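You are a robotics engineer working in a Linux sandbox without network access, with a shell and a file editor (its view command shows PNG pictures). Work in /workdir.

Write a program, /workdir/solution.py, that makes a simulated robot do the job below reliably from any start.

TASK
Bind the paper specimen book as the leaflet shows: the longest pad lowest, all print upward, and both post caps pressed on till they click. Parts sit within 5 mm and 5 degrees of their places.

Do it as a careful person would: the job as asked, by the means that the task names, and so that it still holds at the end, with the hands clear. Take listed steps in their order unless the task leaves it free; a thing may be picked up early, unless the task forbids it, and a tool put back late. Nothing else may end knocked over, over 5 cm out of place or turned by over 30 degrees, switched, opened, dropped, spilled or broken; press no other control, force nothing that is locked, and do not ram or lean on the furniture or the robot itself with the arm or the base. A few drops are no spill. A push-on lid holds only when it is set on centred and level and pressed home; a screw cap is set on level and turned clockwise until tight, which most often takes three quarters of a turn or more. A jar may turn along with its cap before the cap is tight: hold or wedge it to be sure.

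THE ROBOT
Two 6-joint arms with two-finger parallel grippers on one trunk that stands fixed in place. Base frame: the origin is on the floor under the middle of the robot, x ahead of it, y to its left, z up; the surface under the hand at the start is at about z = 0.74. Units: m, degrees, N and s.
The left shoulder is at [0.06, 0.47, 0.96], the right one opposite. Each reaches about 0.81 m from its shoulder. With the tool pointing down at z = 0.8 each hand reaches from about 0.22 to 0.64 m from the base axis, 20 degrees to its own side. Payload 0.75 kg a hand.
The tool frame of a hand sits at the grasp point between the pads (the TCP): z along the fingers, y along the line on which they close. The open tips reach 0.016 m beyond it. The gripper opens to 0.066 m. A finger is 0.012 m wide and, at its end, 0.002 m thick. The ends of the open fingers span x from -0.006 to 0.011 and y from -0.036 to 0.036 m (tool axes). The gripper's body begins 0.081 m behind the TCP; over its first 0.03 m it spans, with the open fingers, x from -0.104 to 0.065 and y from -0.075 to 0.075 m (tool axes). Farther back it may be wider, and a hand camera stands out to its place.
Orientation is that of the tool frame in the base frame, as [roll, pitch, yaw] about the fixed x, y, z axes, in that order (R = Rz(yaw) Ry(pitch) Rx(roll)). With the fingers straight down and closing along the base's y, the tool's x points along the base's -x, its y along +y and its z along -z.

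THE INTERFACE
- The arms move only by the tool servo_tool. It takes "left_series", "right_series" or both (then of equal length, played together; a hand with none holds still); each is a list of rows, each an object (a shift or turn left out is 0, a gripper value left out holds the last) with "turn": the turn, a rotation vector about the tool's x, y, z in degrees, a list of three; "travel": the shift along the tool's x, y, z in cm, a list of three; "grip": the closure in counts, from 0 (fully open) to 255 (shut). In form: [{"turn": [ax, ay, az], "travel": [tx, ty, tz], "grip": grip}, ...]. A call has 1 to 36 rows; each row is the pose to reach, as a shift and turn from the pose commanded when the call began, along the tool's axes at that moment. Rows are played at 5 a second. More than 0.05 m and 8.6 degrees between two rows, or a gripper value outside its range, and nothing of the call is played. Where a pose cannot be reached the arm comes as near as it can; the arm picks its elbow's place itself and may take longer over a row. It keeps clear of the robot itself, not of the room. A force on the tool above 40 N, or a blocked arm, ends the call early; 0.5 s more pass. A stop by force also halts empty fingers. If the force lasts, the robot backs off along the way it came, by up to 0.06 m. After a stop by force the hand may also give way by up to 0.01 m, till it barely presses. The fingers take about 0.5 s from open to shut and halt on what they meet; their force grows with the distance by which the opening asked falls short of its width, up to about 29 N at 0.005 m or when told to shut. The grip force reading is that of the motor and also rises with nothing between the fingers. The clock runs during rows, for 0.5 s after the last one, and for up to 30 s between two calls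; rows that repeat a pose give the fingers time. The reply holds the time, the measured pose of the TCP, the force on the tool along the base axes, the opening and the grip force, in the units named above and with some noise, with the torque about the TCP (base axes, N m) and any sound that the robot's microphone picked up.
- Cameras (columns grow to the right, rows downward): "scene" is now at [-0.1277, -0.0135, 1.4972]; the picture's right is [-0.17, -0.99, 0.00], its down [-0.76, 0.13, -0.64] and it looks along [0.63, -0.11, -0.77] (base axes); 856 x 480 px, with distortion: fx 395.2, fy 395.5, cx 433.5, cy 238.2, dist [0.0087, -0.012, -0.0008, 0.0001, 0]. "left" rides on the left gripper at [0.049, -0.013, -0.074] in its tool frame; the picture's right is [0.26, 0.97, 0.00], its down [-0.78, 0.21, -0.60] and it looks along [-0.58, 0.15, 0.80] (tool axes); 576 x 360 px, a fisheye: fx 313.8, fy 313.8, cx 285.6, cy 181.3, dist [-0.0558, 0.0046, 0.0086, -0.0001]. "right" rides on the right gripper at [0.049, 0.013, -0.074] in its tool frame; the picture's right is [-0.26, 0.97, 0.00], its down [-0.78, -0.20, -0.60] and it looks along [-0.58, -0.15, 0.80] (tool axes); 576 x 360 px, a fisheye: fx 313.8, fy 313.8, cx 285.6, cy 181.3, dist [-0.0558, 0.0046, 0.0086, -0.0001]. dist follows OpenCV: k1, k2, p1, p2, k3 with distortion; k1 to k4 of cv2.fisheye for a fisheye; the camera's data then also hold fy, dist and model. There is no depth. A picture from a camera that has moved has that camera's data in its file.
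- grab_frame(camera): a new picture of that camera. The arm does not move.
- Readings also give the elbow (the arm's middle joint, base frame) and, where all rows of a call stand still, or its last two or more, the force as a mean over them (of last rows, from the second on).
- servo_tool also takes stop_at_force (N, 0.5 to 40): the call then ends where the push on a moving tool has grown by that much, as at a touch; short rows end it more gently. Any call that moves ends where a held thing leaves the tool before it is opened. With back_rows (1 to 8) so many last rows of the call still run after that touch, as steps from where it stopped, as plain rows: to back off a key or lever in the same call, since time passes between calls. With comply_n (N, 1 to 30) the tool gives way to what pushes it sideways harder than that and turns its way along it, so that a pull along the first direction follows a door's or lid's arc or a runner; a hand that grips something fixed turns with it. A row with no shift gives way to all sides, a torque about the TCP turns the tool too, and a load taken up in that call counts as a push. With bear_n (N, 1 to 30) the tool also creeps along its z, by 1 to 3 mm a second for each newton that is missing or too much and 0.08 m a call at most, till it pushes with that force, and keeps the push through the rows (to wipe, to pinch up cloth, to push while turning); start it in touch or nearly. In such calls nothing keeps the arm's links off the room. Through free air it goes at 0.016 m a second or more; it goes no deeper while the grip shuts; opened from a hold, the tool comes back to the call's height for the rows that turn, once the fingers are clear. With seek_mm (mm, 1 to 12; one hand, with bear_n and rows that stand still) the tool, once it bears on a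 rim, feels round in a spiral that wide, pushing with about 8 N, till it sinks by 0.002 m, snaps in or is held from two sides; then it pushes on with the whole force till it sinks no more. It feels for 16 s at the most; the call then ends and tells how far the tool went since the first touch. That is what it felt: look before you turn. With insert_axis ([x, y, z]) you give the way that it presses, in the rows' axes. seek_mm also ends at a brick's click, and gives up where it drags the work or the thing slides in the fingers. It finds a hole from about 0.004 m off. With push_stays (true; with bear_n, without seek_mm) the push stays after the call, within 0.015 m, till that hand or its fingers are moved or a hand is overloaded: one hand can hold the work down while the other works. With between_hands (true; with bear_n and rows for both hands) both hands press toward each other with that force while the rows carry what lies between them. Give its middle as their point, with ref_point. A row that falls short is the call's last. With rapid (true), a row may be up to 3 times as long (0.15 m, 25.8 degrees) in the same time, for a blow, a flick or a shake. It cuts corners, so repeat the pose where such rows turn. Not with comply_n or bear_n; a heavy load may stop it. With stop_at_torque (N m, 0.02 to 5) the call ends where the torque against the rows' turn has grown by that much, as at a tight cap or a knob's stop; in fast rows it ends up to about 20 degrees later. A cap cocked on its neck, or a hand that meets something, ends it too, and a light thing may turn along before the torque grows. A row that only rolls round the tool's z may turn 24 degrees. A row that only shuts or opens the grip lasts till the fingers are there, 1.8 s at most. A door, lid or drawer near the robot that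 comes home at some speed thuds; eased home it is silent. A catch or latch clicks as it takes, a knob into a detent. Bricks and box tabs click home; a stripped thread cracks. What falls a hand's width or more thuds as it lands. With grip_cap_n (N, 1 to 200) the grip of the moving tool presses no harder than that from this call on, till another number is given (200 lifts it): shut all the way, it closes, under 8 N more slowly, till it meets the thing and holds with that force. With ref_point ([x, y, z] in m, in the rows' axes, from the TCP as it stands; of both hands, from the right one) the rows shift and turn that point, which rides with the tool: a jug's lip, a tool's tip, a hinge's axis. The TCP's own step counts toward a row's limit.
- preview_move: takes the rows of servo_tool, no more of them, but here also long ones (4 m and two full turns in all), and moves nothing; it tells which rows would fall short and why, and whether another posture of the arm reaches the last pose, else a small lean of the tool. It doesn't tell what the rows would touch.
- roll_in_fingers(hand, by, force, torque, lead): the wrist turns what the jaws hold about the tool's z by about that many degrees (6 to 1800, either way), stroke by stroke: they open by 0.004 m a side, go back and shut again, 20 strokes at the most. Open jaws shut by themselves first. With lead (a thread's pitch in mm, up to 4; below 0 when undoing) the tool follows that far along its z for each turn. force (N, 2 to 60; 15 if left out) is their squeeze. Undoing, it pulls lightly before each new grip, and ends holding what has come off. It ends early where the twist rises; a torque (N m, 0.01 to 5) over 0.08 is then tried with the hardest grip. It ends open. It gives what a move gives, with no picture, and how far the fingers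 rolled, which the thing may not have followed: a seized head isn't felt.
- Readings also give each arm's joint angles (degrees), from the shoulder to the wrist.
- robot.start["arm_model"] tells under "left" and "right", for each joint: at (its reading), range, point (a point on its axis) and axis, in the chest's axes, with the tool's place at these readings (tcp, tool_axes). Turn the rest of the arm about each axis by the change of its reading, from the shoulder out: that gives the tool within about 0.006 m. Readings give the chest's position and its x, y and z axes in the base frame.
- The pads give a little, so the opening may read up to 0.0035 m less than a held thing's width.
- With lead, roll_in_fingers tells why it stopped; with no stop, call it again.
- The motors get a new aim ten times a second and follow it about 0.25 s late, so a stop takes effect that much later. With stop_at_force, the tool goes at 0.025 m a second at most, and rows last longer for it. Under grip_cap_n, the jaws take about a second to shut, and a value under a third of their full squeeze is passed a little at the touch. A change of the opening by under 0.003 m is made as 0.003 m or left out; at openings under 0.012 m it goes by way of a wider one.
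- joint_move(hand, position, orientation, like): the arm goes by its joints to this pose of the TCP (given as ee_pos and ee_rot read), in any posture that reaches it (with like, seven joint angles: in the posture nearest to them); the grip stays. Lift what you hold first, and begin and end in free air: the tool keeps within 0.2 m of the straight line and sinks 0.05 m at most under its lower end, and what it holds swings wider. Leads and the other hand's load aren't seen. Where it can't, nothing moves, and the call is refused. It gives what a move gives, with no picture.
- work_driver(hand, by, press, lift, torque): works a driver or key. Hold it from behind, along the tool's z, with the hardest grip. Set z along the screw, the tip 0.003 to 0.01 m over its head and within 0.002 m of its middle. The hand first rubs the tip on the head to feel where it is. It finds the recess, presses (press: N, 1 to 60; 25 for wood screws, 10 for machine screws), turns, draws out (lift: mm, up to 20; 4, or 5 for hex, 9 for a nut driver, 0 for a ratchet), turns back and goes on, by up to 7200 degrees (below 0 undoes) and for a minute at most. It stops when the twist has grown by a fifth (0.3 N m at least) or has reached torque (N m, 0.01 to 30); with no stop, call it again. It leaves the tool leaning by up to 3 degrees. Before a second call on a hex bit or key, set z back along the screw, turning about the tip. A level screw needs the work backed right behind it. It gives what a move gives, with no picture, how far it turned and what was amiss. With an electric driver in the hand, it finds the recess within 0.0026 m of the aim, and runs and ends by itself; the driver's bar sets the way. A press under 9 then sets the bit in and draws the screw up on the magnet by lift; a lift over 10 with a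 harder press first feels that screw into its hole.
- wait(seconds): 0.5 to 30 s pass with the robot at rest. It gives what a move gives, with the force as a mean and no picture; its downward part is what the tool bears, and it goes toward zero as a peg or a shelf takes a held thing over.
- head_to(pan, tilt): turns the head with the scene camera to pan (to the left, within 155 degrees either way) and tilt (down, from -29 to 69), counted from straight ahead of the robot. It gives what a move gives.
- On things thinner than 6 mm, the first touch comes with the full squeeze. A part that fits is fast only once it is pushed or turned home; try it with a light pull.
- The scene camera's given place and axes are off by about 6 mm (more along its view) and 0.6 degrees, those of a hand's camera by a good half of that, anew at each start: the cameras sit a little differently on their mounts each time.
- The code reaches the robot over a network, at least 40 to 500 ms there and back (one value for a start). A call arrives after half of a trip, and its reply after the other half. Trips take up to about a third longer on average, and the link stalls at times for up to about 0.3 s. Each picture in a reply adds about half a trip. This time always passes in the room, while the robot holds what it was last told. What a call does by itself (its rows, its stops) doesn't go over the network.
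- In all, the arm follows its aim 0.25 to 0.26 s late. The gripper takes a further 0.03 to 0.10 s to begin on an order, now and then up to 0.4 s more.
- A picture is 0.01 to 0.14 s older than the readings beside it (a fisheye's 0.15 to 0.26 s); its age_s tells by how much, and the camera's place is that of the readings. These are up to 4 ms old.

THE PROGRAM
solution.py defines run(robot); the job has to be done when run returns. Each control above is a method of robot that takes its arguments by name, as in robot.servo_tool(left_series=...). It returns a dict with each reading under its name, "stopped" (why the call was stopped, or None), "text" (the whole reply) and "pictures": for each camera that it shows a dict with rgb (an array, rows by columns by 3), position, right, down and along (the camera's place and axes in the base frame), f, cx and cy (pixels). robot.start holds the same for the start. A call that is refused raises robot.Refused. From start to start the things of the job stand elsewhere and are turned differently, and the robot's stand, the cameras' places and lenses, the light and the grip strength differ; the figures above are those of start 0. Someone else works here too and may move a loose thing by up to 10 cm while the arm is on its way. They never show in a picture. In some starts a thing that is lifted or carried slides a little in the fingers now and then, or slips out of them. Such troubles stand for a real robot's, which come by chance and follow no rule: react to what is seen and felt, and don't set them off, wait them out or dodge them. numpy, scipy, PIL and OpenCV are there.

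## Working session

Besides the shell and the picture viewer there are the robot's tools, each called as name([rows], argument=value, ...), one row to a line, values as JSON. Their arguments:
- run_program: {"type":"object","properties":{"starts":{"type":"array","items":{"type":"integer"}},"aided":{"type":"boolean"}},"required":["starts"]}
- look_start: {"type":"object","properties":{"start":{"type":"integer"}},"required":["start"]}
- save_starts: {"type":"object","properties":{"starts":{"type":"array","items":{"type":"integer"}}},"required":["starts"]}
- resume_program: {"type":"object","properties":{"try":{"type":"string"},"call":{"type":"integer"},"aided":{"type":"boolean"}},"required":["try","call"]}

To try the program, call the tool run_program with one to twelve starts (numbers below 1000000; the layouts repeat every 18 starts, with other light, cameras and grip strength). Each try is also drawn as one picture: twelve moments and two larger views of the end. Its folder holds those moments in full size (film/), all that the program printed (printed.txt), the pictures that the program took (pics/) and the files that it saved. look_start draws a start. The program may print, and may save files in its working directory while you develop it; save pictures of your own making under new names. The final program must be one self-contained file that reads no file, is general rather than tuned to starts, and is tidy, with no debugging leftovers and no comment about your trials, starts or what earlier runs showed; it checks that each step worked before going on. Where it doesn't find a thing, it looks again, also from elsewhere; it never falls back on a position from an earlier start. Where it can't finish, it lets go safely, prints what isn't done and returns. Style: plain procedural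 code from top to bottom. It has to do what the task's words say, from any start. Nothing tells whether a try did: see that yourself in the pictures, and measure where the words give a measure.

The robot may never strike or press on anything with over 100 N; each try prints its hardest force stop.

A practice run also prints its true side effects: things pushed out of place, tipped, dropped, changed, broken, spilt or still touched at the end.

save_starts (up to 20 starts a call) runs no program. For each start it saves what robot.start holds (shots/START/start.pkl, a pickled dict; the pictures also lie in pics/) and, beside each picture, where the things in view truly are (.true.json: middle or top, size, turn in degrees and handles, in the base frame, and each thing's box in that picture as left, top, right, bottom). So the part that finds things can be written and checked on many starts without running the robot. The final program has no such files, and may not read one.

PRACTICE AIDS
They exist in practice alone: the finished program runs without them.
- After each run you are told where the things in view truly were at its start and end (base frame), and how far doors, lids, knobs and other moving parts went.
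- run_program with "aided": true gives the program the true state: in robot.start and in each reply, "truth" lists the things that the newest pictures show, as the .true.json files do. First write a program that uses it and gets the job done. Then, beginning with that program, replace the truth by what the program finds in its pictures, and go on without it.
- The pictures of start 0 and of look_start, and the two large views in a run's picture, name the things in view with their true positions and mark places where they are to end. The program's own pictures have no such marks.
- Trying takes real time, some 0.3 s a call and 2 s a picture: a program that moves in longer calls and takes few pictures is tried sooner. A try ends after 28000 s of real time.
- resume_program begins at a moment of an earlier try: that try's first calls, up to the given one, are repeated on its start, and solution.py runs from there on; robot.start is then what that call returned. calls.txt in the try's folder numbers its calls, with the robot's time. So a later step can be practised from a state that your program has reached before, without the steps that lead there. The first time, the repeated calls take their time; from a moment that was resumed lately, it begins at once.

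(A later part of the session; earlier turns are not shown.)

```bash
cd /workdir; cat src/p1.py src/p4.py
```

```text
"""Bind the paper specimen book.

The head camera finds the parts. The hand cameras match their edges to a model, which also
calibrates the arms. Each part is brought within reach, threaded on the posts and checked;
the caps are pressed on last. Lengths are in metres and angles in radians.
"""
from collections import Counter
from contextlib import suppress
from types import SimpleNamespace

import cv2
import numpy as np
from scipy.linalg import block_diag
from scipy.spatial.transform import Rotation

MM, DEG = 1e-3, np.pi / 180
inv, norm = np.linalg.inv, np.linalg.norm

# A part's frame lies on its underside, midway between the holes; x points to the tail.
TABLE = 0.74
WIDTH, LEAD, HOLE_Y, HOLE_RADIUS = 56 * MM, 12 * MM, 17.1 * MM, 2.9 * MM
POST_TOP, POST_RADIUS, PRINT_FROM_TAIL = 70 * MM, 2.5 * MM, 3.4 * MM
CAP_RADIUS, CAP_WALL, CAP_HEIGHT, REST_HEIGHT = 9 * MM, 10 * MM, 12 * MM, 12 * MM
# In the leaflet's order: name, kind, length and thickness (mm), and RGB less that of the table.
LAYERS = [
    ("back board", "board", 204, 3, (-33, -17, 18)),
    ("green pad", "pad", 200, 8, (46, 68, 43)),
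    ("pink pad", "pad", 181, 8, (98, 59, 75)),
    ("blue pad", "pad", 162, 8, (50, 66, 89)),
    ("yellow pad", "pad", 143, 8, (101, 88, 22)),
    ("orange pad", "pad", 124, 8, (98, 54, 2)),
    ("white pad", "pad", 105, 8, (96, 89, 92)),
    ("front cover", "cover", 86, 3, (-32, -18, 12)),
    ("spine bar", "bar", 24, 8, (67, -28, -31)),
]

UPPER_ARM, FOREARM, HAND = 0.3058, 0.300, 0.200
FULL_OPENING, TIP_Z, TIP_X = 66 * MM, 16 * MM, 5 * MM


class Record(SimpleNamespace):
    __eq__, __ne__, __hash__ = object.__eq__, object.__ne__, object.__hash__


class Setback(Exception):
    """A step did not work, so that the scene has to be looked at afresh."""


# ---------------------------------------------------------------- geometry

def spin_about(axis, angle):
    """Rotation matrices about a coordinate axis, for one angle or an array of them."""
    i, j = (axis + 1) % 3, (axis + 2) % 3
    R = np.zeros(np.shape(angle) + (3, 3))
    R[..., axis, axis] = 1
    R[..., i, i] = R[..., j, j] = np.cos(angle)
    R[..., j, i] = np.sin(angle)
    R[..., i, j] = -R[..., j, i]
    return R


def pose(position=(0, 0, 0), R=np.eye(3)):
    T = np.eye(4)
    T[:3, :3], T[:3, 3] = R, position
    return T


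def flat(x, y, z, yaw=0.0):
    return pose((x, y, z), spin_about(2, yaw))


def pointing_down(yaw, pitch=0.0):
    """Tool axes: the hand camera looks towards yaw, and pitch swings the fingers that way."""
    return spin_about(2, yaw) @ spin_about(1, np.pi - pitch)


def nudge(six):
    return pose(six[:3], cv2.Rodrigues(np.array(six[3:], float))[0])


def as_six(T):
    return np.r_[T[:3, 3], Rotation.from_matrix(T[:3, :3]).as_rotvec()]


def apply(T, points):
    """Move points by a pose, or a list of points by each of an array of poses."""
    if T.ndim == 2:
        return np.asarray(points) @ T[:3, :3].T + T[:3, 3]
    return points @ np.swapaxes(T[:, :3, :3], 1, 2) + T[:, None, :3, 3]


def raised(T, height):
    return pose((0, 0, height)) @ T


def yaw_of(T):
    return np.arctan2(T[1, 0], T[0, 0])


def tilt_of(T):
    return np.arccos(min(1.0, T[2, 2]))


def lattice(*axes):
    return np.stack(np.meshgrid(*axes, indexing="ij"), -1).reshape(-1, len(axes))


def spread(shift, turn):
    """Standard deviations of a pose, from mm and degrees (one value, or one for each axis)."""
    return np.r_[np.ones(3) * shift * MM, np.ones(3) * turn * DEG]


# ---------------------------------------------------------------- arm kinematics

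def forward(arm, q):
    """Tool pose for azimuth, shoulder lean, elbow bend, forearm roll, wrist pitch and spin."""
    upper = spin_about(2, q[0]) @ spin_about(1, q[1])
    fore = upper @ spin_about(1, q[2])
    R = fore @ spin_about(2, q[3]) @ spin_about(1, q[4]) @ spin_about(2, q[5])
    return pose(arm.shoulder + UPPER_ARM * upper[:, 2] + FOREARM * fore[:, 2] + HAND * R[:, 2], R)


def joints_for(arm, T):
    """Joint angles for one tool pose or an array of them; the elbow is straight if too far."""
    wrist = T[..., :3, 3] - HAND * T[..., :3, 2] - arm.shoulder
    cosine = ((wrist ** 2).sum(-1) - UPPER_ARM ** 2 - FOREARM ** 2) / (2 * UPPER_ARM * FOREARM)
    bend = np.arccos(np.clip(cosine, -1, 1))
    lean = (np.arctan2(norm(wrist[..., :2], axis=-1), wrist[..., 2])
            - np.arctan2(FOREARM * np.sin(bend), UPPER_ARM + FOREARM * np.cos(bend)))
    azimuth = np.arctan2(wrist[..., 1], wrist[..., 0])
    M = spin_about(1, -lean - bend) @ spin_about(2, -azimuth) @ T[..., :3, :3]
    return np.stack([azimuth, lean, bend, np.arctan2(M[..., 1, 2], M[..., 0, 2]),
                     np.arccos(np.clip(M[..., 2, 2], -1, 1)),
                     np.arctan2(M[..., 2, 1], -M[..., 2, 0])], -1)


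def wrist_radius(q):
    return UPPER_ARM * np.sin(q[..., 1]) + FOREARM * np.sin(q[..., 1] + q[..., 2])


def joint_errors(q, calibration):
    """How far the joints truly stand from their readings: offsets, and sag under the weight."""
    errors, forearm = np.zeros(q.shape) + calibration[:6], q[..., 1] + q[..., 2]
    errors[..., 1] += calibration[6] * (wrist_radius(q) / 0.5 - 1)
    errors[..., 2] += calibration[7] * (np.sin(forearm) - 0.8)
    errors[..., 4] += calibration[8] * np.sin(forearm + q[..., 4])
    return errors


# ---------------------------------------------------------------- belief
# One Kalman filter (job.x, job.P) holds the errors of the arms, of their cameras and of the
# parts' poses. A body hangs on a parent: on nothing, on the board or on an arm.

ARM_DRIFT = spread(1.2, 0.3)
LYING = spread([4, 4, 0.2], [0.1, 0.1, 3])


def new_slot(job, sigma):
    job.x = np.r_[job.x, np.zeros(len(sigma))]
    job.P = block_diag(job.P, np.diag(np.square(sigma)))
    return np.arange(len(job.x) - len(sigma), len(job.x))


def new_body(job, kind, sigma, parent=None, anchor=np.eye(4), **more):
    return Record(kind=kind, slot=new_slot(job, sigma), parent=parent, anchor=anchor, **more)


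def where(body, x):
    if body is None:
        return np.eye(4)
    own = x[body.slot]
    if body.kind == "arm":
        return forward(body, body.q + joint_errors(body.q, own)) @ nudge(own[9:])
    return where(body.parent, x) @ body.anchor @ nudge(own)


def sensitivity(body, x):
    """How the body shifts and turns about the base origin with each entry of the state."""
    J = np.zeros((6, len(x)))
    back, link = inv(where(body, x)), body
    while link is not None:
        for i in link.slot:
            moved = x.copy()
            moved[i] += 1e-6
            D = where(body, moved) @ back
            J[:, i] = np.r_[D[:3, 3], D[2, 1], D[0, 2], D[1, 0]] / 1e-6
        link = link.parent
    return J


def assume(job, part, T, sigma, parent=None):
    """Forget what was known of a part and take it to be at T, give or take sigma."""
    part.parent, part.anchor = parent, inv(where(parent, job.x)) @ T
    part.known, part.binder = True, None
    job.x[part.slot] = job.P[part.slot] = job.P[:, part.slot] = 0
    loosen(job, part, sigma)


def loosen(job, part, sigma, frame=np.eye(4)):
    """Allow that a part has moved by sigma along and about the axes of a frame within it."""
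    R = frame[:3, :3]
    motions = np.block([[R, np.cross(frame[:3, 3], R.T).T], [0 * R, R]]) * sigma
    job.P[np.ix_(part.slot, part.slot)] += motions @ motions.T


def note_pose(job, arm, reading):
    """Take in a reading of the tool pose. The arm's local error drifts as it travels."""
    step = as_six(inv(forward(arm, arm.q)) @ reading)
    keep = np.exp(-(norm(step[:3]) + 0.1 * norm(step[3:])) / 0.15)
    local = arm.slot[9:]
    job.x[local] *= keep
    job.P[local] *= keep
    job.P[:, local] *= keep
    job.P[local, local] += (1 - keep ** 2) * ARM_DRIFT ** 2
    arm.q = joints_for(arm, reading)


def note_touch(job, body, points, height):
    """Take in that the lowest of these points of a body rests at this height."""
    x, y, z = min(apply(where(body, job.x), points), key=lambda point: point[2])
    slope = np.array([0, 0, 1, y, -x, 0]) @ sensitivity(body, job.x)
    gain = job.P @ slope / (slope @ job.P @ slope + (0.3 * MM) ** 2)
    job.x, job.P = job.x + gain * (height - z), job.P - np.outer(gain, slope @ job.P)


def read_pose(reply, side):
    turn = Rotation.from_euler("xyz", reply[side + "_ee_rot"], degrees=True)
    return pose(reply[side + "_ee_pos"], turn.as_matrix())


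def picture_pose(picture):
    axes = np.transpose([picture["right"], picture["down"], picture["along"]])
    return pose(picture["position"], Rotation.from_matrix(axes).as_matrix())


def new_arm(job, side):
    sigma = np.r_[np.array([3, 2.5, 2.5, 5, 2.5, 2.5, 0.7, 0.7, 0.5]) * DEG, ARM_DRIFT]
    arm = new_body(job, "arm", sigma, name=side, grip=0, held=None, parked=False,
                   calibrated=False,
                   lag=np.zeros((2, 6)),
                   shoulder=np.array([0.06, 0.47 if side == "left" else -0.47, 0.96]))
    start = job.robot.start
    arm.aim = read_pose(start, side)
    arm.q, arm.way = joints_for(arm, arm.aim), np.zeros(6)
    arm.opening = start[side + "_opening"]
    mount = inv(arm.aim) @ picture_pose(start["pictures"][side])
    arm.camera = new_body(job, "camera", spread([2.5, 2.5, 3.5], 0.35), arm, mount)
    arm.fingers = new_body(job, "fingers", spread(0.2, 0.1), arm, name="fingers",
                           rim=finger_rim())
    return arm


def new_part(job, name, kind, low, high, shade=None, seat=0.0, side=0.0):
    """A part with its bounds, its colour, and how high and how far aside it sits in the book."""
    return new_body(job, kind, LYING, name=name, low=np.array(low), high=np.array(high),
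                    shade=shade, seat=seat, side=side, known=False, bound=kind == "board",
                    home=kind == "board", tries=Counter())


def new_job(robot):
    job = Record(robot=robot, x=np.zeros(0), P=np.zeros((0, 0)), leaflet=None, table=None,
                 parts=[], clicked=False, rng=np.random.default_rng(0))
    job.head = new_body(job, "camera", spread(6, 0.6))
    job.arms = [new_arm(job, side) for side in ("left", "right")]
    height = 0.0
    for name, kind, length, thickness, shade in LAYERS:
        high = (length * MM - LEAD, WIDTH / 2, thickness * MM)
        job.parts.append(new_part(job, name, kind, (-LEAD, -WIDTH / 2, 0), high, shade, height))
        height += (thickness + 0.07) * MM
    for name, side in (("first cap", -HOLE_Y), ("second cap", HOLE_Y)):
        job.parts.append(new_part(job, name, "cap", (-CAP_RADIUS, -CAP_RADIUS, 0),
                                  (CAP_RADIUS, CAP_RADIUS, CAP_HEIGHT), None, height + MM, side))
    for part in job.parts:
        part.rim = cap_rim() if part.kind == "cap" else layer_rim(part, posts=part.bound)
    job.board = job.top = job.parts[0]
    job.rest = new_part(job, "cover rest", "rest", (-2 * MM, -18 * MM, -REST_HEIGHT),
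                        (66 * MM, 18 * MM, 0))
    return job


# ---------------------------------------------------------------- moving the arms

JOINT_LOW = np.array([-170, -60, 14, -170, 5, -173]) * DEG
JOINT_HIGH = np.array([170, 80.5, 160, 170, 124, 173]) * DEG
FINGERTIPS = np.array([TIP_X, 0, TIP_Z])


def readings_for(job, arm, T):
    """The joint readings at which the tool truly is at T, or at each of an array of poses."""
    own = job.x[arm.slot]
    q = joints_for(arm, T @ inv(nudge(own[9:])))
    return q - joint_errors(q, own)


def leeway(q):
    """Degrees that the joints keep from their limits; the shoulder's count double."""
    return (np.minimum(q - JOINT_LOW, JOINT_HIGH - q) * (1, 2, 1, 1, 1, 1)).min(-1) / DEG


def joint_aims(arm, q, way):
    """The aims that overcome weight and friction, for joints that go this way or stay (0)."""
    radius = wrist_radius(q)
    weight = np.array([0, -2.91 * radius, -0.32, 0, 0, 0])
    friction = np.array([0.17, 0.3 + 1.85 * radius, 0.44, 0.1, 0.2, 0.3])
    return q + (weight + way * friction) * DEG + (arm.lag * [1 - way, 1 + way]).sum(0) / 2


def take_reply(job, arm, reply):
    note_pose(job, arm, read_pose(reply, arm.name))
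    arm.opening, arm.parked = reply[arm.name + "_opening"], False


def send(job, arm, aims, **options):
    """Play these aims as rows, split up to keep within the limits on rows and calls."""
    poses, last = [], arm.aim
    for aim in aims:
        step = as_six(inv(last) @ aim)
        count = int(max(norm(step[:3]) / 0.045, norm(step[3:]) / (8 * DEG))) + 1
        poses += [last @ nudge(step * (k + 1) / count) for k in range(count)]
        last = aim
    while poses:
        rows = []
        for aim in poses[:36]:
            step = as_six(inv(arm.aim) @ aim)
            if norm(step[3:]) > 150 * DEG:
                break
            rows.append({"travel": (100 * step[:3]).tolist(), "turn": (step[3:] / DEG).tolist(),
                         "grip": arm.grip})
        reply = command(job, "servo_tool", **{arm.name + "_series": rows}, **options)
        take_reply(job, arm, reply)
        arm.aim, poses = poses[len(rows) - 1], poses[len(rows):]
        if reply["stopped"] or "bear_n" in options:
            arm.aim = forward(arm, arm.q)
        if reply["stopped"]:
            raise Setback(f"the {arm.name} arm was stopped: {reply['stopped']}")


def reset_aim(job, arm):
    """Make sure of the aim from which the rows count, by a move in the joints."""
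    angles = Rotation.from_matrix(arm.aim[:3, :3]).as_euler("xyz", degrees=True)
    with suppress(Setback):
        take_reply(job, arm, command(job, "joint_move", hand=arm.name, orientation=angles.tolist(),
                                     position=arm.aim[:3, 3].tolist()))


def line(arm, start, end, step):
    """Poses along a straight line, turning the way that the wrist's range allows."""
    first, last = joints_for(arm, start), joints_for(arm, end)
    turn = np.abs(last - first)[3:].max() + abs(last[0] - first[0])
    count = int(max(norm(end[:3, 3] - start[:3, 3]) / step, turn / (7.5 * DEG))) + 1
    return [pose(start[:3, 3] + share * (end[:3, 3] - start[:3, 3]),
                 forward(arm, first + share * (last - first))[:3, :3])
            for share in np.arange(1, count + 1) / count]


def follow(job, arm, readings):
    """Lead the joints through these readings and come to rest at the last."""
    if leeway(readings[-1]) < -2:
        raise Setback(f"the {arm.name} arm does not reach that far")
    aims, reached = [], arm.q
    for q in readings:
        turns = np.abs(q - reached) > np.array([0.15, 0.15, 0.15, 0.3, 0.2, 0.5]) * DEG
        arm.way = np.where(turns, np.sign(q - reached), arm.way)
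        reached = np.where(turns, q, reached)
        aims.append(forward(arm, joint_aims(arm, q, arm.way)))
    send(job, arm, aims + aims[-1:] * 2)


def move(job, arm, T, step=0.015):
    follow(job, arm, readings_for(job, arm, np.array(line(arm, where(arm, job.x), T, step))))


def shoulder_turn(arm, point, drop):
    """The turn of the joints by which the shoulder alone lowers a point."""
    return np.eye(6)[1] * drop / norm(point[:2] - arm.shoulder[:2])


def come_down(job, arm, T):
    """Stop just above T, each joint turning steadily one way, and learn how the joints lag."""
    end, top = (readings_for(job, arm, raised(T, height)) - shoulder_turn(arm, T[:3, 3], 5 * MM)
                for height in (0, 5 * MM))
    top -= np.where([0, 1, 1, 0, 1, 0], np.sign(end - top), 1) * DEG
    follow(job, arm, [top, top] + list(np.linspace(top, end, 7)))
    arm.lag += 0.4 * np.clip(end - arm.q, -0.6 * DEG, 0.6 * DEG) * [arm.way < 0, arm.way > 0]


def inch(job, arm, turn, extra=0.0):
    """Turn some joints a little, while friction holds the others."""
    q, arm.way = arm.q, np.zeros(6)
    still, going = joint_aims(arm, q, arm.way), joint_aims(arm, q + turn, np.sign(turn)) + extra
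    aims = [still + share * (going - still) for share in (0.5, 0.7, 0.85, 1, 1)]
    send(job, arm, [forward(arm, aim) for aim in aims + [joint_aims(arm, q + turn, arm.way)]])


def dip(job, arm, spot, height):
    """Bring a spot of the tool to this height by the shoulder alone, or gently as near as it goes."""
    for _ in range(2):
        now = apply(where(arm, job.x), spot)
        if abs(now[2] - height) > 0.8 * MM:
            turn = shoulder_turn(arm, now, now[2] - height)
            inch(job, arm, turn, 0.08 * DEG * np.sign(turn))


def land(job, arm, T, spot, within, beyond=0.0):
    """From just above, bring a spot of the tool to where it is at T, and on beyond that.

    Azimuth and wrist correct the place, and the shoulder alone makes the last of the way.
    """
    goal, extra, joints = apply(T, spot), np.zeros((2, 6)), np.eye(6)[[0, 4, 1]]
    for _ in range(8):
        q, now = arm.q, apply(where(arm, job.x), spot)
        J = np.array([apply(forward(arm, q + 1e-6 * axis) - forward(arm, q), spot) / 1e-6
                      for axis in joints]).T
        turns = np.linalg.solve(J, goal - now)[:2]
        errors = np.abs(turns) * norm(J[:, :2], axis=0)
        if norm(errors) < within:
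            break
        if norm(errors) > 12 * MM:
            raise Setback(f"the {arm.name} arm does not follow its aim")
        turn = (turns * (errors > 0.6 * within)) @ joints[:2]
        ways = np.array([turn < 0, turn > 0])
        inch(job, arm, turn, (extra * ways).sum(0) - 0.04 * DEG * np.sign(turn) * joints[0])
        stuck = np.abs(arm.q - q) < 0.3 * np.abs(turn)
        extra += ways * (0.5 * (q + turn - arm.q) + 0.04 * DEG * np.sign(turn) * stuck)
    dip(job, arm, spot, goal[2] - beyond)


def set_opening(job, arm, opening):
    arm.grip = int(round(255 * (1 - opening / FULL_OPENING)))
    send(job, arm, [arm.aim] * 5)
```

```bash
cd /workdir; cat src/p5.py src/p3.py
```

```text
# ---------------------------------------------------------------- planning

HOVER = 0.075
BODY_POINTS = np.r_[lattice(np.linspace(-0.045, 0.065, 5), np.linspace(-0.075, 0.075, 7), [-0.081]),
                    lattice([-0.104, -0.075], np.linspace(-0.05, 0.05, 5), [-0.095])]


def finger_points(width=FULL_OPENING):
    """Points on the fingers on their way from fully open to this width."""
    return np.concatenate([finger_corners(opening, sign, np.r_[0, 1, 2, 3.5, 5, 6.5, 8] * 0.01)
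                           for opening in np.arange(FULL_OPENING, width - MM, -0.014)
                           for sign in (-1, 1)])


def obstacles(job, left_out=(), as_bound=()):
    """Maps of the heights that the fingers, and the body of the hand, have to keep above."""
    cells = np.dstack([MAP, np.full(MAP_SHAPE, TABLE)])
    heights = leaflet_heights(job, cells)
    parts = [part for part in job.parts + [job.rest] if part.known and part not in left_out]
    boxes = [(raised(where(job.board, job.x), part.seat) if part in as_bound
              else where(part, job.x), part.low, part.high) for part in parts]
    if job.board in parts:
        posts = np.array([POST_RADIUS, HOLE_Y + POST_RADIUS, POST_TOP])
        boxes.append((where(job.board, job.x), -posts, posts))
    for T, low, high in boxes:
        local = apply(inv(T), cells)[..., :2]
        inside = ((local > low[:2]) & (local < high[:2])).all(-1)
        heights[inside] = np.maximum(heights[inside], T[2, 3] + high[2])
    near, far = (cv2.dilate(heights, cv2.getStructuringElement(cv2.MORPH_ELLIPSE, (size, size)))
                 for size in (5, 13))
    near[near <= TABLE], far = 0, far + 0.01
    near[MAP[..., 0] < STAND_FRONT] = far[MAP[..., 0] < STAND_FRONT] = STAND_TOP
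    return Record(fingers=near, body=far)


def clear_of(heights, poses, points, margin=0.0):
    points = apply(poses, points)
    return (points[..., 2] > on_map(heights, points) + margin).all(1)


def ease(job, arm, part, tools, heights, rise=HOVER):
    """The joints' leeway at these tool poses and above them; zero where the hand has no room."""
    fingers = finger_points(min((part.high - part.low)[:2]))
    room = np.maximum(0, np.minimum(leeway(readings_for(job, arm, tools)),
                                    leeway(readings_for(job, arm, raised(tools, rise)))))
    for grid, points in ((heights.body, BODY_POINTS), (heights.fingers, fingers)):
        room[room > 0] *= clear_of(grid, tools[room > 0], points)
    return room


def new_grip(part, use, along, turn=0, pitch=0):
    """A place for the fingertips on a part: astride it, or on top of it to drag it."""
    height = {"cap": 3 * MM, "bar": 1.5 * MM, "pad": 1.5 * MM}.get(part.kind, -2 * MM)
    if use == "drag":
        height = part.high[2]
    tool = pose((along, 0, height + 5.5 * MM * abs(np.sin(pitch * DEG))),
                pointing_down(turn * DEG, pitch * DEG)) @ pose(-FINGERTIPS)
    off_middle = abs(along - (part.low[0] + part.high[0]) / 2)
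    return Record(use=use, tool=tool, turn=turn * DEG, key=(use, along, turn, pitch),
                  width=(part.high - part.low)[int(turn % 180 == 0)],
                  cost=abs(pitch + 5) / 25 + 30 * off_middle + 4 * (use == "drag"))


def grips_for(part, use):
    """All grips by which a part can be bound, carried or dragged."""
    middle, length = (part.low[0] + part.high[0]) / 2, part.high[0] - part.low[0]
    if use == "bind":
        if part.kind in ("cap", "bar"):
            return [new_grip(part, use, 0, turn)
                    for turn in range(0, 360, 30 if part.kind == "cap" else 180)]
        return [new_grip(part, use, 4 * MM + 0.1 * max(0, length - 0.1))]
    if use == "drag":
        return [new_grip(part, use, middle, turn, pitch) for turn in range(0, 360, 30)
                for pitch in (-35, -20, 20, 35) if part.kind not in ("cap", "cover")]
    turns = range(0, 360, {"cap": 30, "bar": 90}.get(part.kind, 180))
    shifts = [0] if length < 0.05 else [0, -0.2 * length, 0.2 * length]
    return [new_grip(part, use, middle + shift, turn, pitch) for shift in shifts for turn in turns
            for pitch in (0, -18, 18, -35, 35)
            if part.kind != "board" or (shift >= 0 and pitch * np.cos(turn * DEG) <= 0)]


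def binding_ease(job, arm, boards, heights):
    """How freely an arm can work at the posts, for each of these poses of the board."""
    corners = [pose((x, y, z), pointing_down(0)) @ pose(-FINGERTIPS)
               for x, y, z in ((0.02, 0, 0.004), (0, -HOLE_Y, 0.06), (0, HOLE_Y, 0.06))]
    return np.min([ease(job, arm, job.board, boards @ tool, heights, 0.095 - tool[2, 3] + TIP_Z)
                   for tool in corners], 0)


def binders(job):
    """The arms that can work at the posts where the board now lies."""
    heights = obstacles(job, job.parts + [job.rest])
    return [arm for arm in job.arms if arm is job.board.binder
            or binding_ease(job, arm, where(job.board, job.x)[None], heights)[0] > 10]


def strain(room):
    return 12 / np.maximum(room, 1e-3)


def usable_grips(job, part, use, arms, heights):
    """The arms and grips that get at a part where it lies, each with its cost."""
    grips, found = grips_for(part, use), []
    tools = where(part, job.x) @ np.array([grip.tool for grip in grips]).reshape(-1, 4, 4)
    for arm in arms:
        for grip, room in zip(grips, ease(job, arm, part, tools, heights)):
            failures = part.tries[arm.name, grip.key]
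            if room > 3 and failures < 3:
                found.append((grip.cost + strain(room) + 2 * failures, arm, grip))
    return sorted(found, key=lambda option: option[0])


def work_left(job, part, places, heights):
    """A cost for what is still to do before a part can be bound from each of these places."""
    def best(use, arms):
        return np.max([ease(job, arm, part, places @ grip.tool, heights)
                       for arm in arms for grip in grips_for(part, use)
                       if use == "bind" or grip.key[2] % 90 == 0], 0)

    if part is job.board:
        arms = job.arms
        ready = np.max([binding_ease(job, arm, places, heights) for arm in arms], 0) - 14
    else:
        arms = binders(job)
        ready = best("bind", arms) - 7
    middles = apply(places, [(part.low + part.high) / 2])[:, 0]
    distance = np.min([norm(middles - arm.shoulder, axis=1) for arm in job.arms], 0)
    return np.min([strain(ready) * (1 + 3 * (part is job.board)),
                   10 + strain(best("carry", arms) - 7),
                   20 + strain(best("carry", job.arms) - 7), 40 * distance + 10], 0)


def free_places(job, part, heights, margin):
    """A sample of poses in which a part would lie on bare table, with a margin round it."""
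    local = apply(inv(where(part, job.x)), np.dstack([MAP, np.full(MAP_SHAPE, TABLE)]))[..., :2]
    own = ((local > part.low[:2] - 0.015) & (local < part.high[:2] + 0.015)).all(-1)
    free = (job.table | own) & (heights.fingers == 0)
    places = lying(job.rng.uniform((0.24, -0.45, -np.pi), (0.62, 0.45, np.pi), (150000, 3)))
    for counts in ((2, 2), (4, 3), (18, 7)):
        places = places[on_map(free, apply(places, footprint(part, margin, counts))).all(1)]
    return places[:3000]


def drag_places(job, part, heights):
    """A sample of poses to which a part can be slid in a straight line."""
    shifts = lying(job.rng.uniform((-0.1, -0.1, 0), (0.1, 0.1, 0), (600, 3)), 0)
    now = where(part, job.x)
    for share in np.linspace(0.3, 1, 8):
        points = apply(now, footprint(part, 2 * MM, (18, 7))) + share * shifts[:, None, :3, 3]
        shifts = shifts[((on_map(heights.fingers, points) == 0) & (points[..., 0] > 0.23)).all(1)]
    return shifts @ now


def going_with(job, part):
    """What does not count as an obstacle when this part is taken."""
    if part.bound:
        return [other for other in job.parts if other.bound]
    return [part]


def plan_shift(job, part, aside=False):
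    """The cost, arm, grip and place of the move that brings a part nearest to being bound.

    A part that is put aside keeps out of the middle, where things go from arm to arm.
    """
    heights, now, plans = obstacles(job, going_with(job, part)), where(part, job.x), []
    for use, margin, penalty in (("carry", 0.015, 0), ("carry", 0.004, 2), ("drag", 0, 0)):
        options = usable_grips(job, part, use, job.arms, heights)
        if not options or any(plan[0] < 4 + penalty for plan in plans):
            continue
        places = (drag_places(job, part, heights) if use == "drag"
                  else free_places(job, part, heights, margin))
        if len(places):
            way = apply(places - now, footprint(part, 0, (2, 2)))
            left = work_left(job, part, places, heights) + 5 * norm(way, axis=2).max(1) + penalty
            off_middle = np.abs(apply(places, footprint(part, 0, (5, 2)))[..., 1]).min(1)
            left += aside * 150 * np.maximum(0, 0.16 - off_middle)
            for cost, arm, grip in options[:24]:
                total = cost + left + strain(ease(job, arm, part, places @ grip.tool, heights) - 3)
                plans.append((total.min(), arm, grip, places[total.argmin()]))
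    return min([plan for plan in plans if plan[0] < 100], key=lambda plan: plan[0], default=None)


def plan_step(job):
    """The next thing to do: a part, an arm, a grip, and a place for it unless it is bound."""
    loose = [part for part in job.parts if not part.bound and part.known]
    part = loose[0] if binders(job) else job.board
    for later in loose[1:] if part is not job.board else ():
        in_turn = obstacles(job, [later], job.parts[:job.parts.index(later)])
        if not usable_grips(job, later, "carry", job.arms, in_turn) and (
                usable_grips(job, later, "carry", job.arms, obstacles(job, [later]))):
            plan = plan_shift(job, later, aside=True)
            if plan:
                return (later,) + plan[1:]
    heights = obstacles(job, going_with(job, part))
    if part is not job.board:
        for _, arm, grip in usable_grips(job, part, "bind", binders(job), heights):
            return part, arm, grip, None
    plan = plan_shift(job, part)
    if plan and work_left(job, part, plan[3][None], heights)[0] < max(
            9, work_left(job, part, where(part, job.x)[None], heights)[0] - 1):
        return (part,) + plan[1:]
    target = (where(part, job.x)[:3, 3] + (0.35, 0, TABLE)) / 2 if plan is None else (0.35, 0, 0)
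    for other in sorted(loose, key=lambda other: norm(where(other, job.x)[:3, 3] - target)):
        clearing = other is not part and other.kind != "cover" and plan_shift(job, other, True)
        if clearing and norm(clearing[3][:3, 3] - where(other, job.x)[:3, 3]) > 0.08:
            return (other,) + clearing[1:]
    raise Setback(f"no arm gets at the {part.name}")


def lifted(job, arm, T, level):
    """T, raised towards this level as far as the arm reaches."""
    options = np.array([raised(T, h) for h in np.linspace(0, max(0, level - T[2, 3]), 12)])
    return options[np.flatnonzero(np.r_[True, leeway(readings_for(job, arm, options[1:])) > 1])[-1]]


def plan_route(job, arm, goal):
    """The lowest clear way up, across and down, turning nearer to the shoulder if need be."""
    start, heights, points = where(arm, job.x), obstacles(job, [arm.held]), finger_points()
    if arm.held:
        points = np.r_[points, apply(inv(start) @ where(arm.held, job.x), footprint(arm.held, 0))]
    for level in np.arange(0.845, 1.0, 0.025):
        first, last = lifted(job, arm, start, level), lifted(job, arm, goal, level)
        ends = joints_for(arm, np.array([first, last]))
        azimuth = ends[:, 0].mean()
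        for radius in (0, 0.48, 0.4, 0.32):
            spot = np.r_[arm.shoulder[:2] + radius * spin_about(2, azimuth)[:2, 0], level]
            turning = [pose(spot, pointing_down(azimuth - spin)) for spin in ends[:, 5] if radius]
            stops = [first] + turning + [last]
            way = np.concatenate([line(arm, a, b, 0.03 if arm.held else 0.04)
                                  for a, b in zip(stops, stops[1:])])
            if (clear_of(heights.body, way, points, 0.012).all()
                    and clear_of(heights.body, way, BODY_POINTS, 0.01).all()
                    and leeway(readings_for(job, arm, way)).min() > -1):
                return np.concatenate([line(arm, start, first, 0.015), way,
                                       line(arm, last, goal, 0.02)])
    raise Setback(f"the {arm.name} arm has no clear way")


def travel(job, arm, goal):
    if arm.parked:
        reset_aim(job, arm)
    follow(job, arm, readings_for(job, arm, plan_route(job, arm, goal)))


# ---------------------------------------------------------------- surveying the table

CELL, MAP_CORNER, MAP_SHAPE = 2.5 * MM, np.array([0.0, -0.8]), (360, 640)
MAP = MAP_CORNER + CELL * np.moveaxis(np.indices(MAP_SHAPE), 0, -1)
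STAND_FRONT, STAND_TOP = 0.175, 0.855
LEAFLET_WIDTH, LEAFLET_HEIGHT, LEAFLET_SLOPE = 0.42, 0.265, 2.0
# The cover may lie on its rest or on the table, and the bar's direction is hard to see.
LOOSER = {"cover": (1.3, 1.3, 30, 5, 5, 1.5), "bar": (1, 1, 1, 1, 1, 2.5)}


def on_map(grid, points):
    cell = np.clip((points[..., :2] - MAP_CORNER) / CELL + 0.5, 0, np.array(MAP_SHAPE) - 1)
    return grid[cell[..., 0].astype(int), cell[..., 1].astype(int)]


def lying(plans, height=TABLE):
    """Poses from an array of (x, y, yaw)."""
    poses = np.zeros(plans.shape[:-1] + (4, 4))
    poses[..., :3, :3] = spin_about(2, plans[..., 2])
    poses[..., :2, 3], poses[..., 2:, 3] = plans[..., :2], (height, 1)
    return poses


def outline(low, high, count=12):
    """Points round a rectangle."""
    xs, ys = np.linspace(low[0], high[0], count), np.linspace(low[1], high[1], count // 2)
    return np.r_[lattice(xs, [low[1], high[1]], [0]), lattice([low[0], high[0]], ys, [0])]


def footprint(part, margin, counts=(12, 5)):
    return lattice(np.linspace(part.low[0] - margin, part.high[0] + margin, counts[0]),
                   np.linspace(part.low[1] - margin, part.high[1] + margin, counts[1]), [0])


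def sort_colours(view):
    """Mark in a view the bare table, what is bright, and each layer's colour."""
    distances = {layer[0]: colour_distance(view, view.rgb, layer[4]) for layer in LAYERS}
    table = colour_distance(view, view.rgb, (0, 0, 0))
    nearest = np.minimum(table, np.min(list(distances.values()), 0))
    view.bare = (table <= nearest) & (table < 14)
    view.marks = {name: (d < np.minimum(table, 26)) & (d < nearest + 6)
                  for name, d in distances.items()}
    lighter = view.rgb - view.table
    view.bright = (lighter.min(2) > 18) & (np.ptp(lighter, axis=2) < 35)


def from_above(job, view, height, *images):
    """Lay these images out on the map, as if all that they show were at this height."""
    eye = where(view.camera, job.x)
    pixels = project(view.picture, apply(inv(eye), np.dstack([MAP, np.full(MAP_SHAPE, height)])))
    over_stand = eye[0, 3] + (MAP[..., 0] - eye[0, 3]) * (eye[2, 3] - STAND_TOP) / (
        eye[2, 3] - height)
    shown = (MAP[..., 0] > STAND_FRONT) & ((over_stand > STAND_FRONT) | (eye[0, 3] > STAND_FRONT))
    return [sample(image * view.clear, pixels) * shown for image in images]


def best_place(rng, seeds, yaws, *terms):
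    """The (x, y, yaw) at which each set of points gathers the most from its map, and that sum."""
    if not len(seeds):
        return None, 0.0
    seeds = rng.permutation(seeds)[:6000 // len(yaws), :2]
    plans = np.c_[np.repeat(seeds, len(yaws), 0), np.tile(yaws, len(seeds))]
    for scale in (1, 0.6, 0.3, 0.15, 0):
        score = sum(on_map(gain, apply(lying(plans), points)).mean(1) for gain, points in terms)
        leaders = plans[np.argsort(-score)[:8]]
        plans = np.repeat(leaders, 60, 0) + scale * rng.normal(0, (0.008, 0.008, 0.07), (480, 3))
        plans[::60] = leaders
    return leaders[0], score.max()


def leaflet_heights(job, points):
    local = apply(inv(job.leaflet), points)
    rise = np.clip(local[..., 0] * LEAFLET_SLOPE, 0, LEAFLET_HEIGHT)
    return TABLE + rise * (np.abs(local[..., 1]) < LEAFLET_WIDTH / 2 + 0.01)


def locate_leaflet(job, view):
    """The pose of the middle of the leaflet's foot, with x pointing behind it, or None."""
    bright, bare = from_above(job, view, TABLE, view.bright, view.bare)
    seeds = MAP[(bright > 0.5) & (np.roll(bare, 4, 0) > 0.5) & (MAP[..., 0] > 0.5)]
    across = np.linspace(-0.5, 0.5, 40) * (LEAFLET_WIDTH - 0.01)
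    around = np.r_[lattice([-0.003, -0.012], across, [0]),
                   lattice([0.003, 0.006], np.array([-0.52, 0.52]) * LEAFLET_WIDTH, [0])]
    plan, score = best_place(
        job.rng, seeds, np.arange(-30, 31, 3) * DEG, (0.5 * bare - bright, around),
        (np.maximum(bright, 0.6 - bare), lattice([0.003, 0.012, 0.02], across, [0])))
    return lying(plan) if score > 0.9 else None


def end_likeness(view, eye, part, T):
    """How much the picture looks as if the part's holes, or its posts, were where T puts them."""
    grey = view.rgb.mean(2)
    size = 2 * int(8 * MM * view.picture["f"] / norm(eye[:3, 3] - T[:3, 3])) + 3
    detail = np.abs(grey - cv2.medianBlur(np.uint8(grey), size))

    def seen(*axes):
        return sample(detail, project(view.picture, apply(inv(eye) @ T, lattice(*axes))))

    near = np.arange(-3, 3.1, 1.5) * MM
    if part.kind == "board":
        return max(seen([dx], [dy - HOLE_Y, dy + HOLE_Y], np.arange(10, 66, 4) * MM).mean()
                   for dx in 2 * near for dy in 2 * near)
    holes = sum(seen(near, near + sign * HOLE_Y, [part.high[2]]).max() for sign in (-1, 1))
    return holes / 2 - 2 * seen(2 * near, 2 * near, [part.high[2]]).mean()


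def end_for_end(part):
    return flat(part.low[0] + part.high[0], 0, 0, np.pi)


def open_spots(job, view, part, marked):
    """Those of the marked cells of the map at which a part may be looked for."""
    spots = np.c_[MAP[marked], np.full(marked.sum(), TABLE)]
    spots = spots[leaflet_heights(job, spots + (0.01, 0, 0)) <= TABLE]
    eye = where(view.camera, job.x)[:3, 3]
    return spots if part.bound else spots[~hidden(job, job.x, eye, spots, part, 3 * MM)]


def locate_cap(job, view, cap):
    """The pose of a cap, from its glint amid bare table, or None. Its last place comes first."""
    grey, bare = from_above(job, view, TABLE + CAP_HEIGHT, view.rgb.mean(2), view.bare)
    detail = grey - cv2.medianBlur(np.uint8(grey), 21)
    glint, plain = np.clip(detail / 40, 0, 1), bare * (np.abs(detail) < 15)
    dark = np.clip(-cv2.erode(detail, np.ones((3, 3))) / 25, 0, 1)
    last = norm(MAP - where(cap, job.x)[:2, 3], axis=2) < 12 * MM
    plan, score = best_place(
        job.rng, open_spots(job, view, cap, glint > 0.6), [0],
        (glint * (1 + 0.3 * last), ring(SIDE, 0, 2 * MM, 8)["point"]),
        (0.7 * dark, ring(SIDE, 0, 10 * MM, 16)["point"]),
        (-1.5 * np.clip(detail / 20 - 0.5, 0, 1), ring(SIDE, 0, 13 * MM, 16)["point"]),
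        (plain - 1, ring(SIDE, 0, 21 * MM, 24)["point"]))
    return lying(plan) if score > 1 else None


def locate_layer(job, view, part, level):
    """The pose of a layer from its colour and shape, or None. Bound pads show as steps."""
    own, bare, shown = from_above(job, view, level + part.high[2], view.marks[part.name],
                                  view.bare & ~view.bright, True)
    half, middle = (part.high - part.low) / 2, (part.low[0] + part.high[0]) / 2
    terms = [(gain, np.concatenate([outline(-half - d * MM, half + d * MM) for d in margins]))
             for gain, margins in ((own - bare + 0.5 * (1 - shown), (0, -8)),
                                   (0.5 * bare - own + 0.3 * (1 - shown), (4, 9)))]
    steps = job.parts[1:job.parts.index(part)] if part.bound else []
    for pad in steps:
        colour, = from_above(job, view, TABLE + pad.seat + pad.high[2], view.marks[pad.name])
        strip = lattice(pad.high[0] - middle - np.r_[4, 9, 14] * MM, np.arange(-2, 3) * 0.01, [0])
        terms.append(((colour - 0.3) / len(steps), strip))
    believed = where(part, job.x)
    plan, score = best_place(job.rng, open_spots(job, view, part, own > 0.5),
                             yaw_of(believed) + np.arange(-80, 91, 10) * DEG, *terms)
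    if score < 0.82:
        return None
    T = lying(plan, level) @ pose((-middle, 0, 0))
    ways = [T] if part.bound and part is not job.board else [T, T @ end_for_end(part)]
    return max(ways, key=lambda way: end_likeness(view, where(view.camera, job.x), part, way))


def seen_at(job, view, part, T):
    """Take a part to lie where a view shows it, so that it shares the error of that camera."""
    assume(job, part, T, LYING * LOOSER.get(part.kind, 1))
    ray = T[:3, 3] - where(view.camera, job.x)[:3, 3]
    motion = sensitivity(view.camera, job.x)
    shift = motion[:3] + np.cross(motion[3:].T, T[:3, 3]).T
    link = np.eye(len(job.x))
    link[part.slot[:3]] += T[:3, :3].T @ (shift - np.outer(ray, shift[2]) / ray[2])
    job.P = link @ job.P @ link.T


def bare_table(job, view):
    """The map of the largest even stretch of the table's colour."""
    change = cv2.morphologyEx(view.scaled[1], cv2.MORPH_GRADIENT, np.ones((3, 3))).max(2)
    bare = from_above(job, view, TABLE, view.bare & (change < 12))[0] > 0.9
    _, labels, sizes, _ = cv2.connectedComponentsWithStats(np.uint8(bare), connectivity=4)
    return labels == 1 + sizes[1:, cv2.CC_STAT_AREA].argmax()


def command(job, name, **arguments):
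    """Call the robot, and listen for clicks."""
    try:
        reply = getattr(job.robot, name)(**arguments)
    except job.robot.Refused as refusal:
        raise Setback(f"the robot refused: {refusal}") from refusal
    job.clicked |= any(word in str(reply.get("heard")) for word in ("snap", "click"))
    return reply


def take_picture(job, camera):
    arm = camera.parent
    name = arm.name if arm else "scene"
    picture = command(job, "grab_frame", camera=name)["pictures"][name]
    if arm:
        note_pose(job, arm, picture_pose(picture) @ inv(camera.anchor))
    else:
        camera.anchor = picture_pose(picture)
    return new_view(job, picture, camera)


def agrees(part, found, believed):
    """Whether a part was found where it was believed, either way round. The book shows roughly."""
    if part.kind == "cap":
        return norm((found - believed)[:2, 3]) < 10 * MM
    middle = (part.low + part.high) / 2
    turn = abs((inv(believed) @ found)[1, 0]) * part.high[0]
    shift = norm((apply(found, middle) - apply(believed, middle))[:2])
    return max(shift, turn) < (25 if part.bound else 10) * MM


def top_leaf(job):
    """The topmost long layer of what is bound so far."""
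    return [part for part in job.parts if part.bound and part.kind not in ("bar", "cap")][-1]


def find_book(job, view):
    layer = top_leaf(job)
    found = locate_layer(job, view, layer, TABLE + layer.seat)
    if found is not None and not (job.board.known and agrees(layer, found, where(layer, job.x))):
        seen_at(job, view, job.board, raised(found, -layer.seat))
        job.board.tries.clear()


def find_parts(job, view, parts):
    """Find these loose parts. One that doesn't show is still taken to be where it was."""
    eye = where(view.camera, job.x)[:3, 3]
    earlier = {part: where(part, job.x) for part in parts if part.known}
    for part in parts:
        part.known = False
    for part, T in earlier.items():
        if hidden(job, job.x, eye, apply(raised(T, part.high[2]), footprint(part, 0))).mean() > 0.3:
            part.known = True
    for part in [part for part in parts if not part.known]:
        found = locate_cap(job, view, part) if part.kind == "cap" else locate_layer(
            job, view, part, TABLE + (part.kind == "cover") * REST_HEIGHT / 2)
        if found is not None:
            if part in earlier and agrees(part, found, earlier[part]):
                found = earlier[part]
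            else:
                part.tries.clear()
            seen_at(job, view, part, found)
    for part in earlier:
        part.known = True


def survey(job):
    """Look over the table with the head camera."""
    view = take_picture(job, job.head)
    sort_colours(view)
    leaflet = locate_leaflet(job, view)
    job.leaflet, job.table = job.leaflet if leaflet is None else leaflet, bare_table(job, view)
    if job.leaflet is None:
        raise Setback("the leaflet is not to be seen")
    find_book(job, view)
    find_parts(job, view, [part for part in job.parts if not part.bound])


def match_anew(job, view, part):
    """Match a part that may have been pushed a little, or that lies the other way round."""
    if part.parent and not part.bound:
        loosen(job, part, spread(4, 5))
        return match_body(job, view, part)
    body = job.board if part.bound and part.kind != "cap" else part
    T, parent = where(body, job.x), body.parent
    starts = [flat(x * MM, y * MM, 0) for x, y in ((0, 0), (14, 0), (-14, 0), (0, 10), (0, -10))]
    if body.kind in ("pad", "cover") or body is job.top is job.board:
        starts.append(end_for_end(body))
    for start in starts:
        assume(job, body, T @ start, LYING * LOOSER.get(body.kind, 1), parent)
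        fit = match_body(job, view, part)
        if fit and start[0, 0] < 0:
            raise Setback(f"the {part.name} lies the other way round")
        if fit:
            return fit
    assume(job, body, T, LYING, parent)
    body.known = parent is not None


def look(job, arm, *wanted):
    """Match what a hand's camera shows. Raises if a wanted part is not where it was."""
    view = take_picture(job, arm.camera)
    if arm.grip == 0:
        match_body(job, view, arm.fingers)
    for part in wanted:
        if not (match_body(job, view, part) or match_anew(job, view, part)):
            raise Setback(f"the {part.name} is not where it was")
    others = {part: edges_in_view(job, view, part) * (1 + 3 * (part is job.top))
              for part in job.parts if part.known and part not in wanted and part.kind != "cap"}
    others = [part for part in sorted(others, key=others.get, reverse=True) if others[part] > 40]
    return sum(bool(match_body(job, view, part)) for part in others[:4])
```

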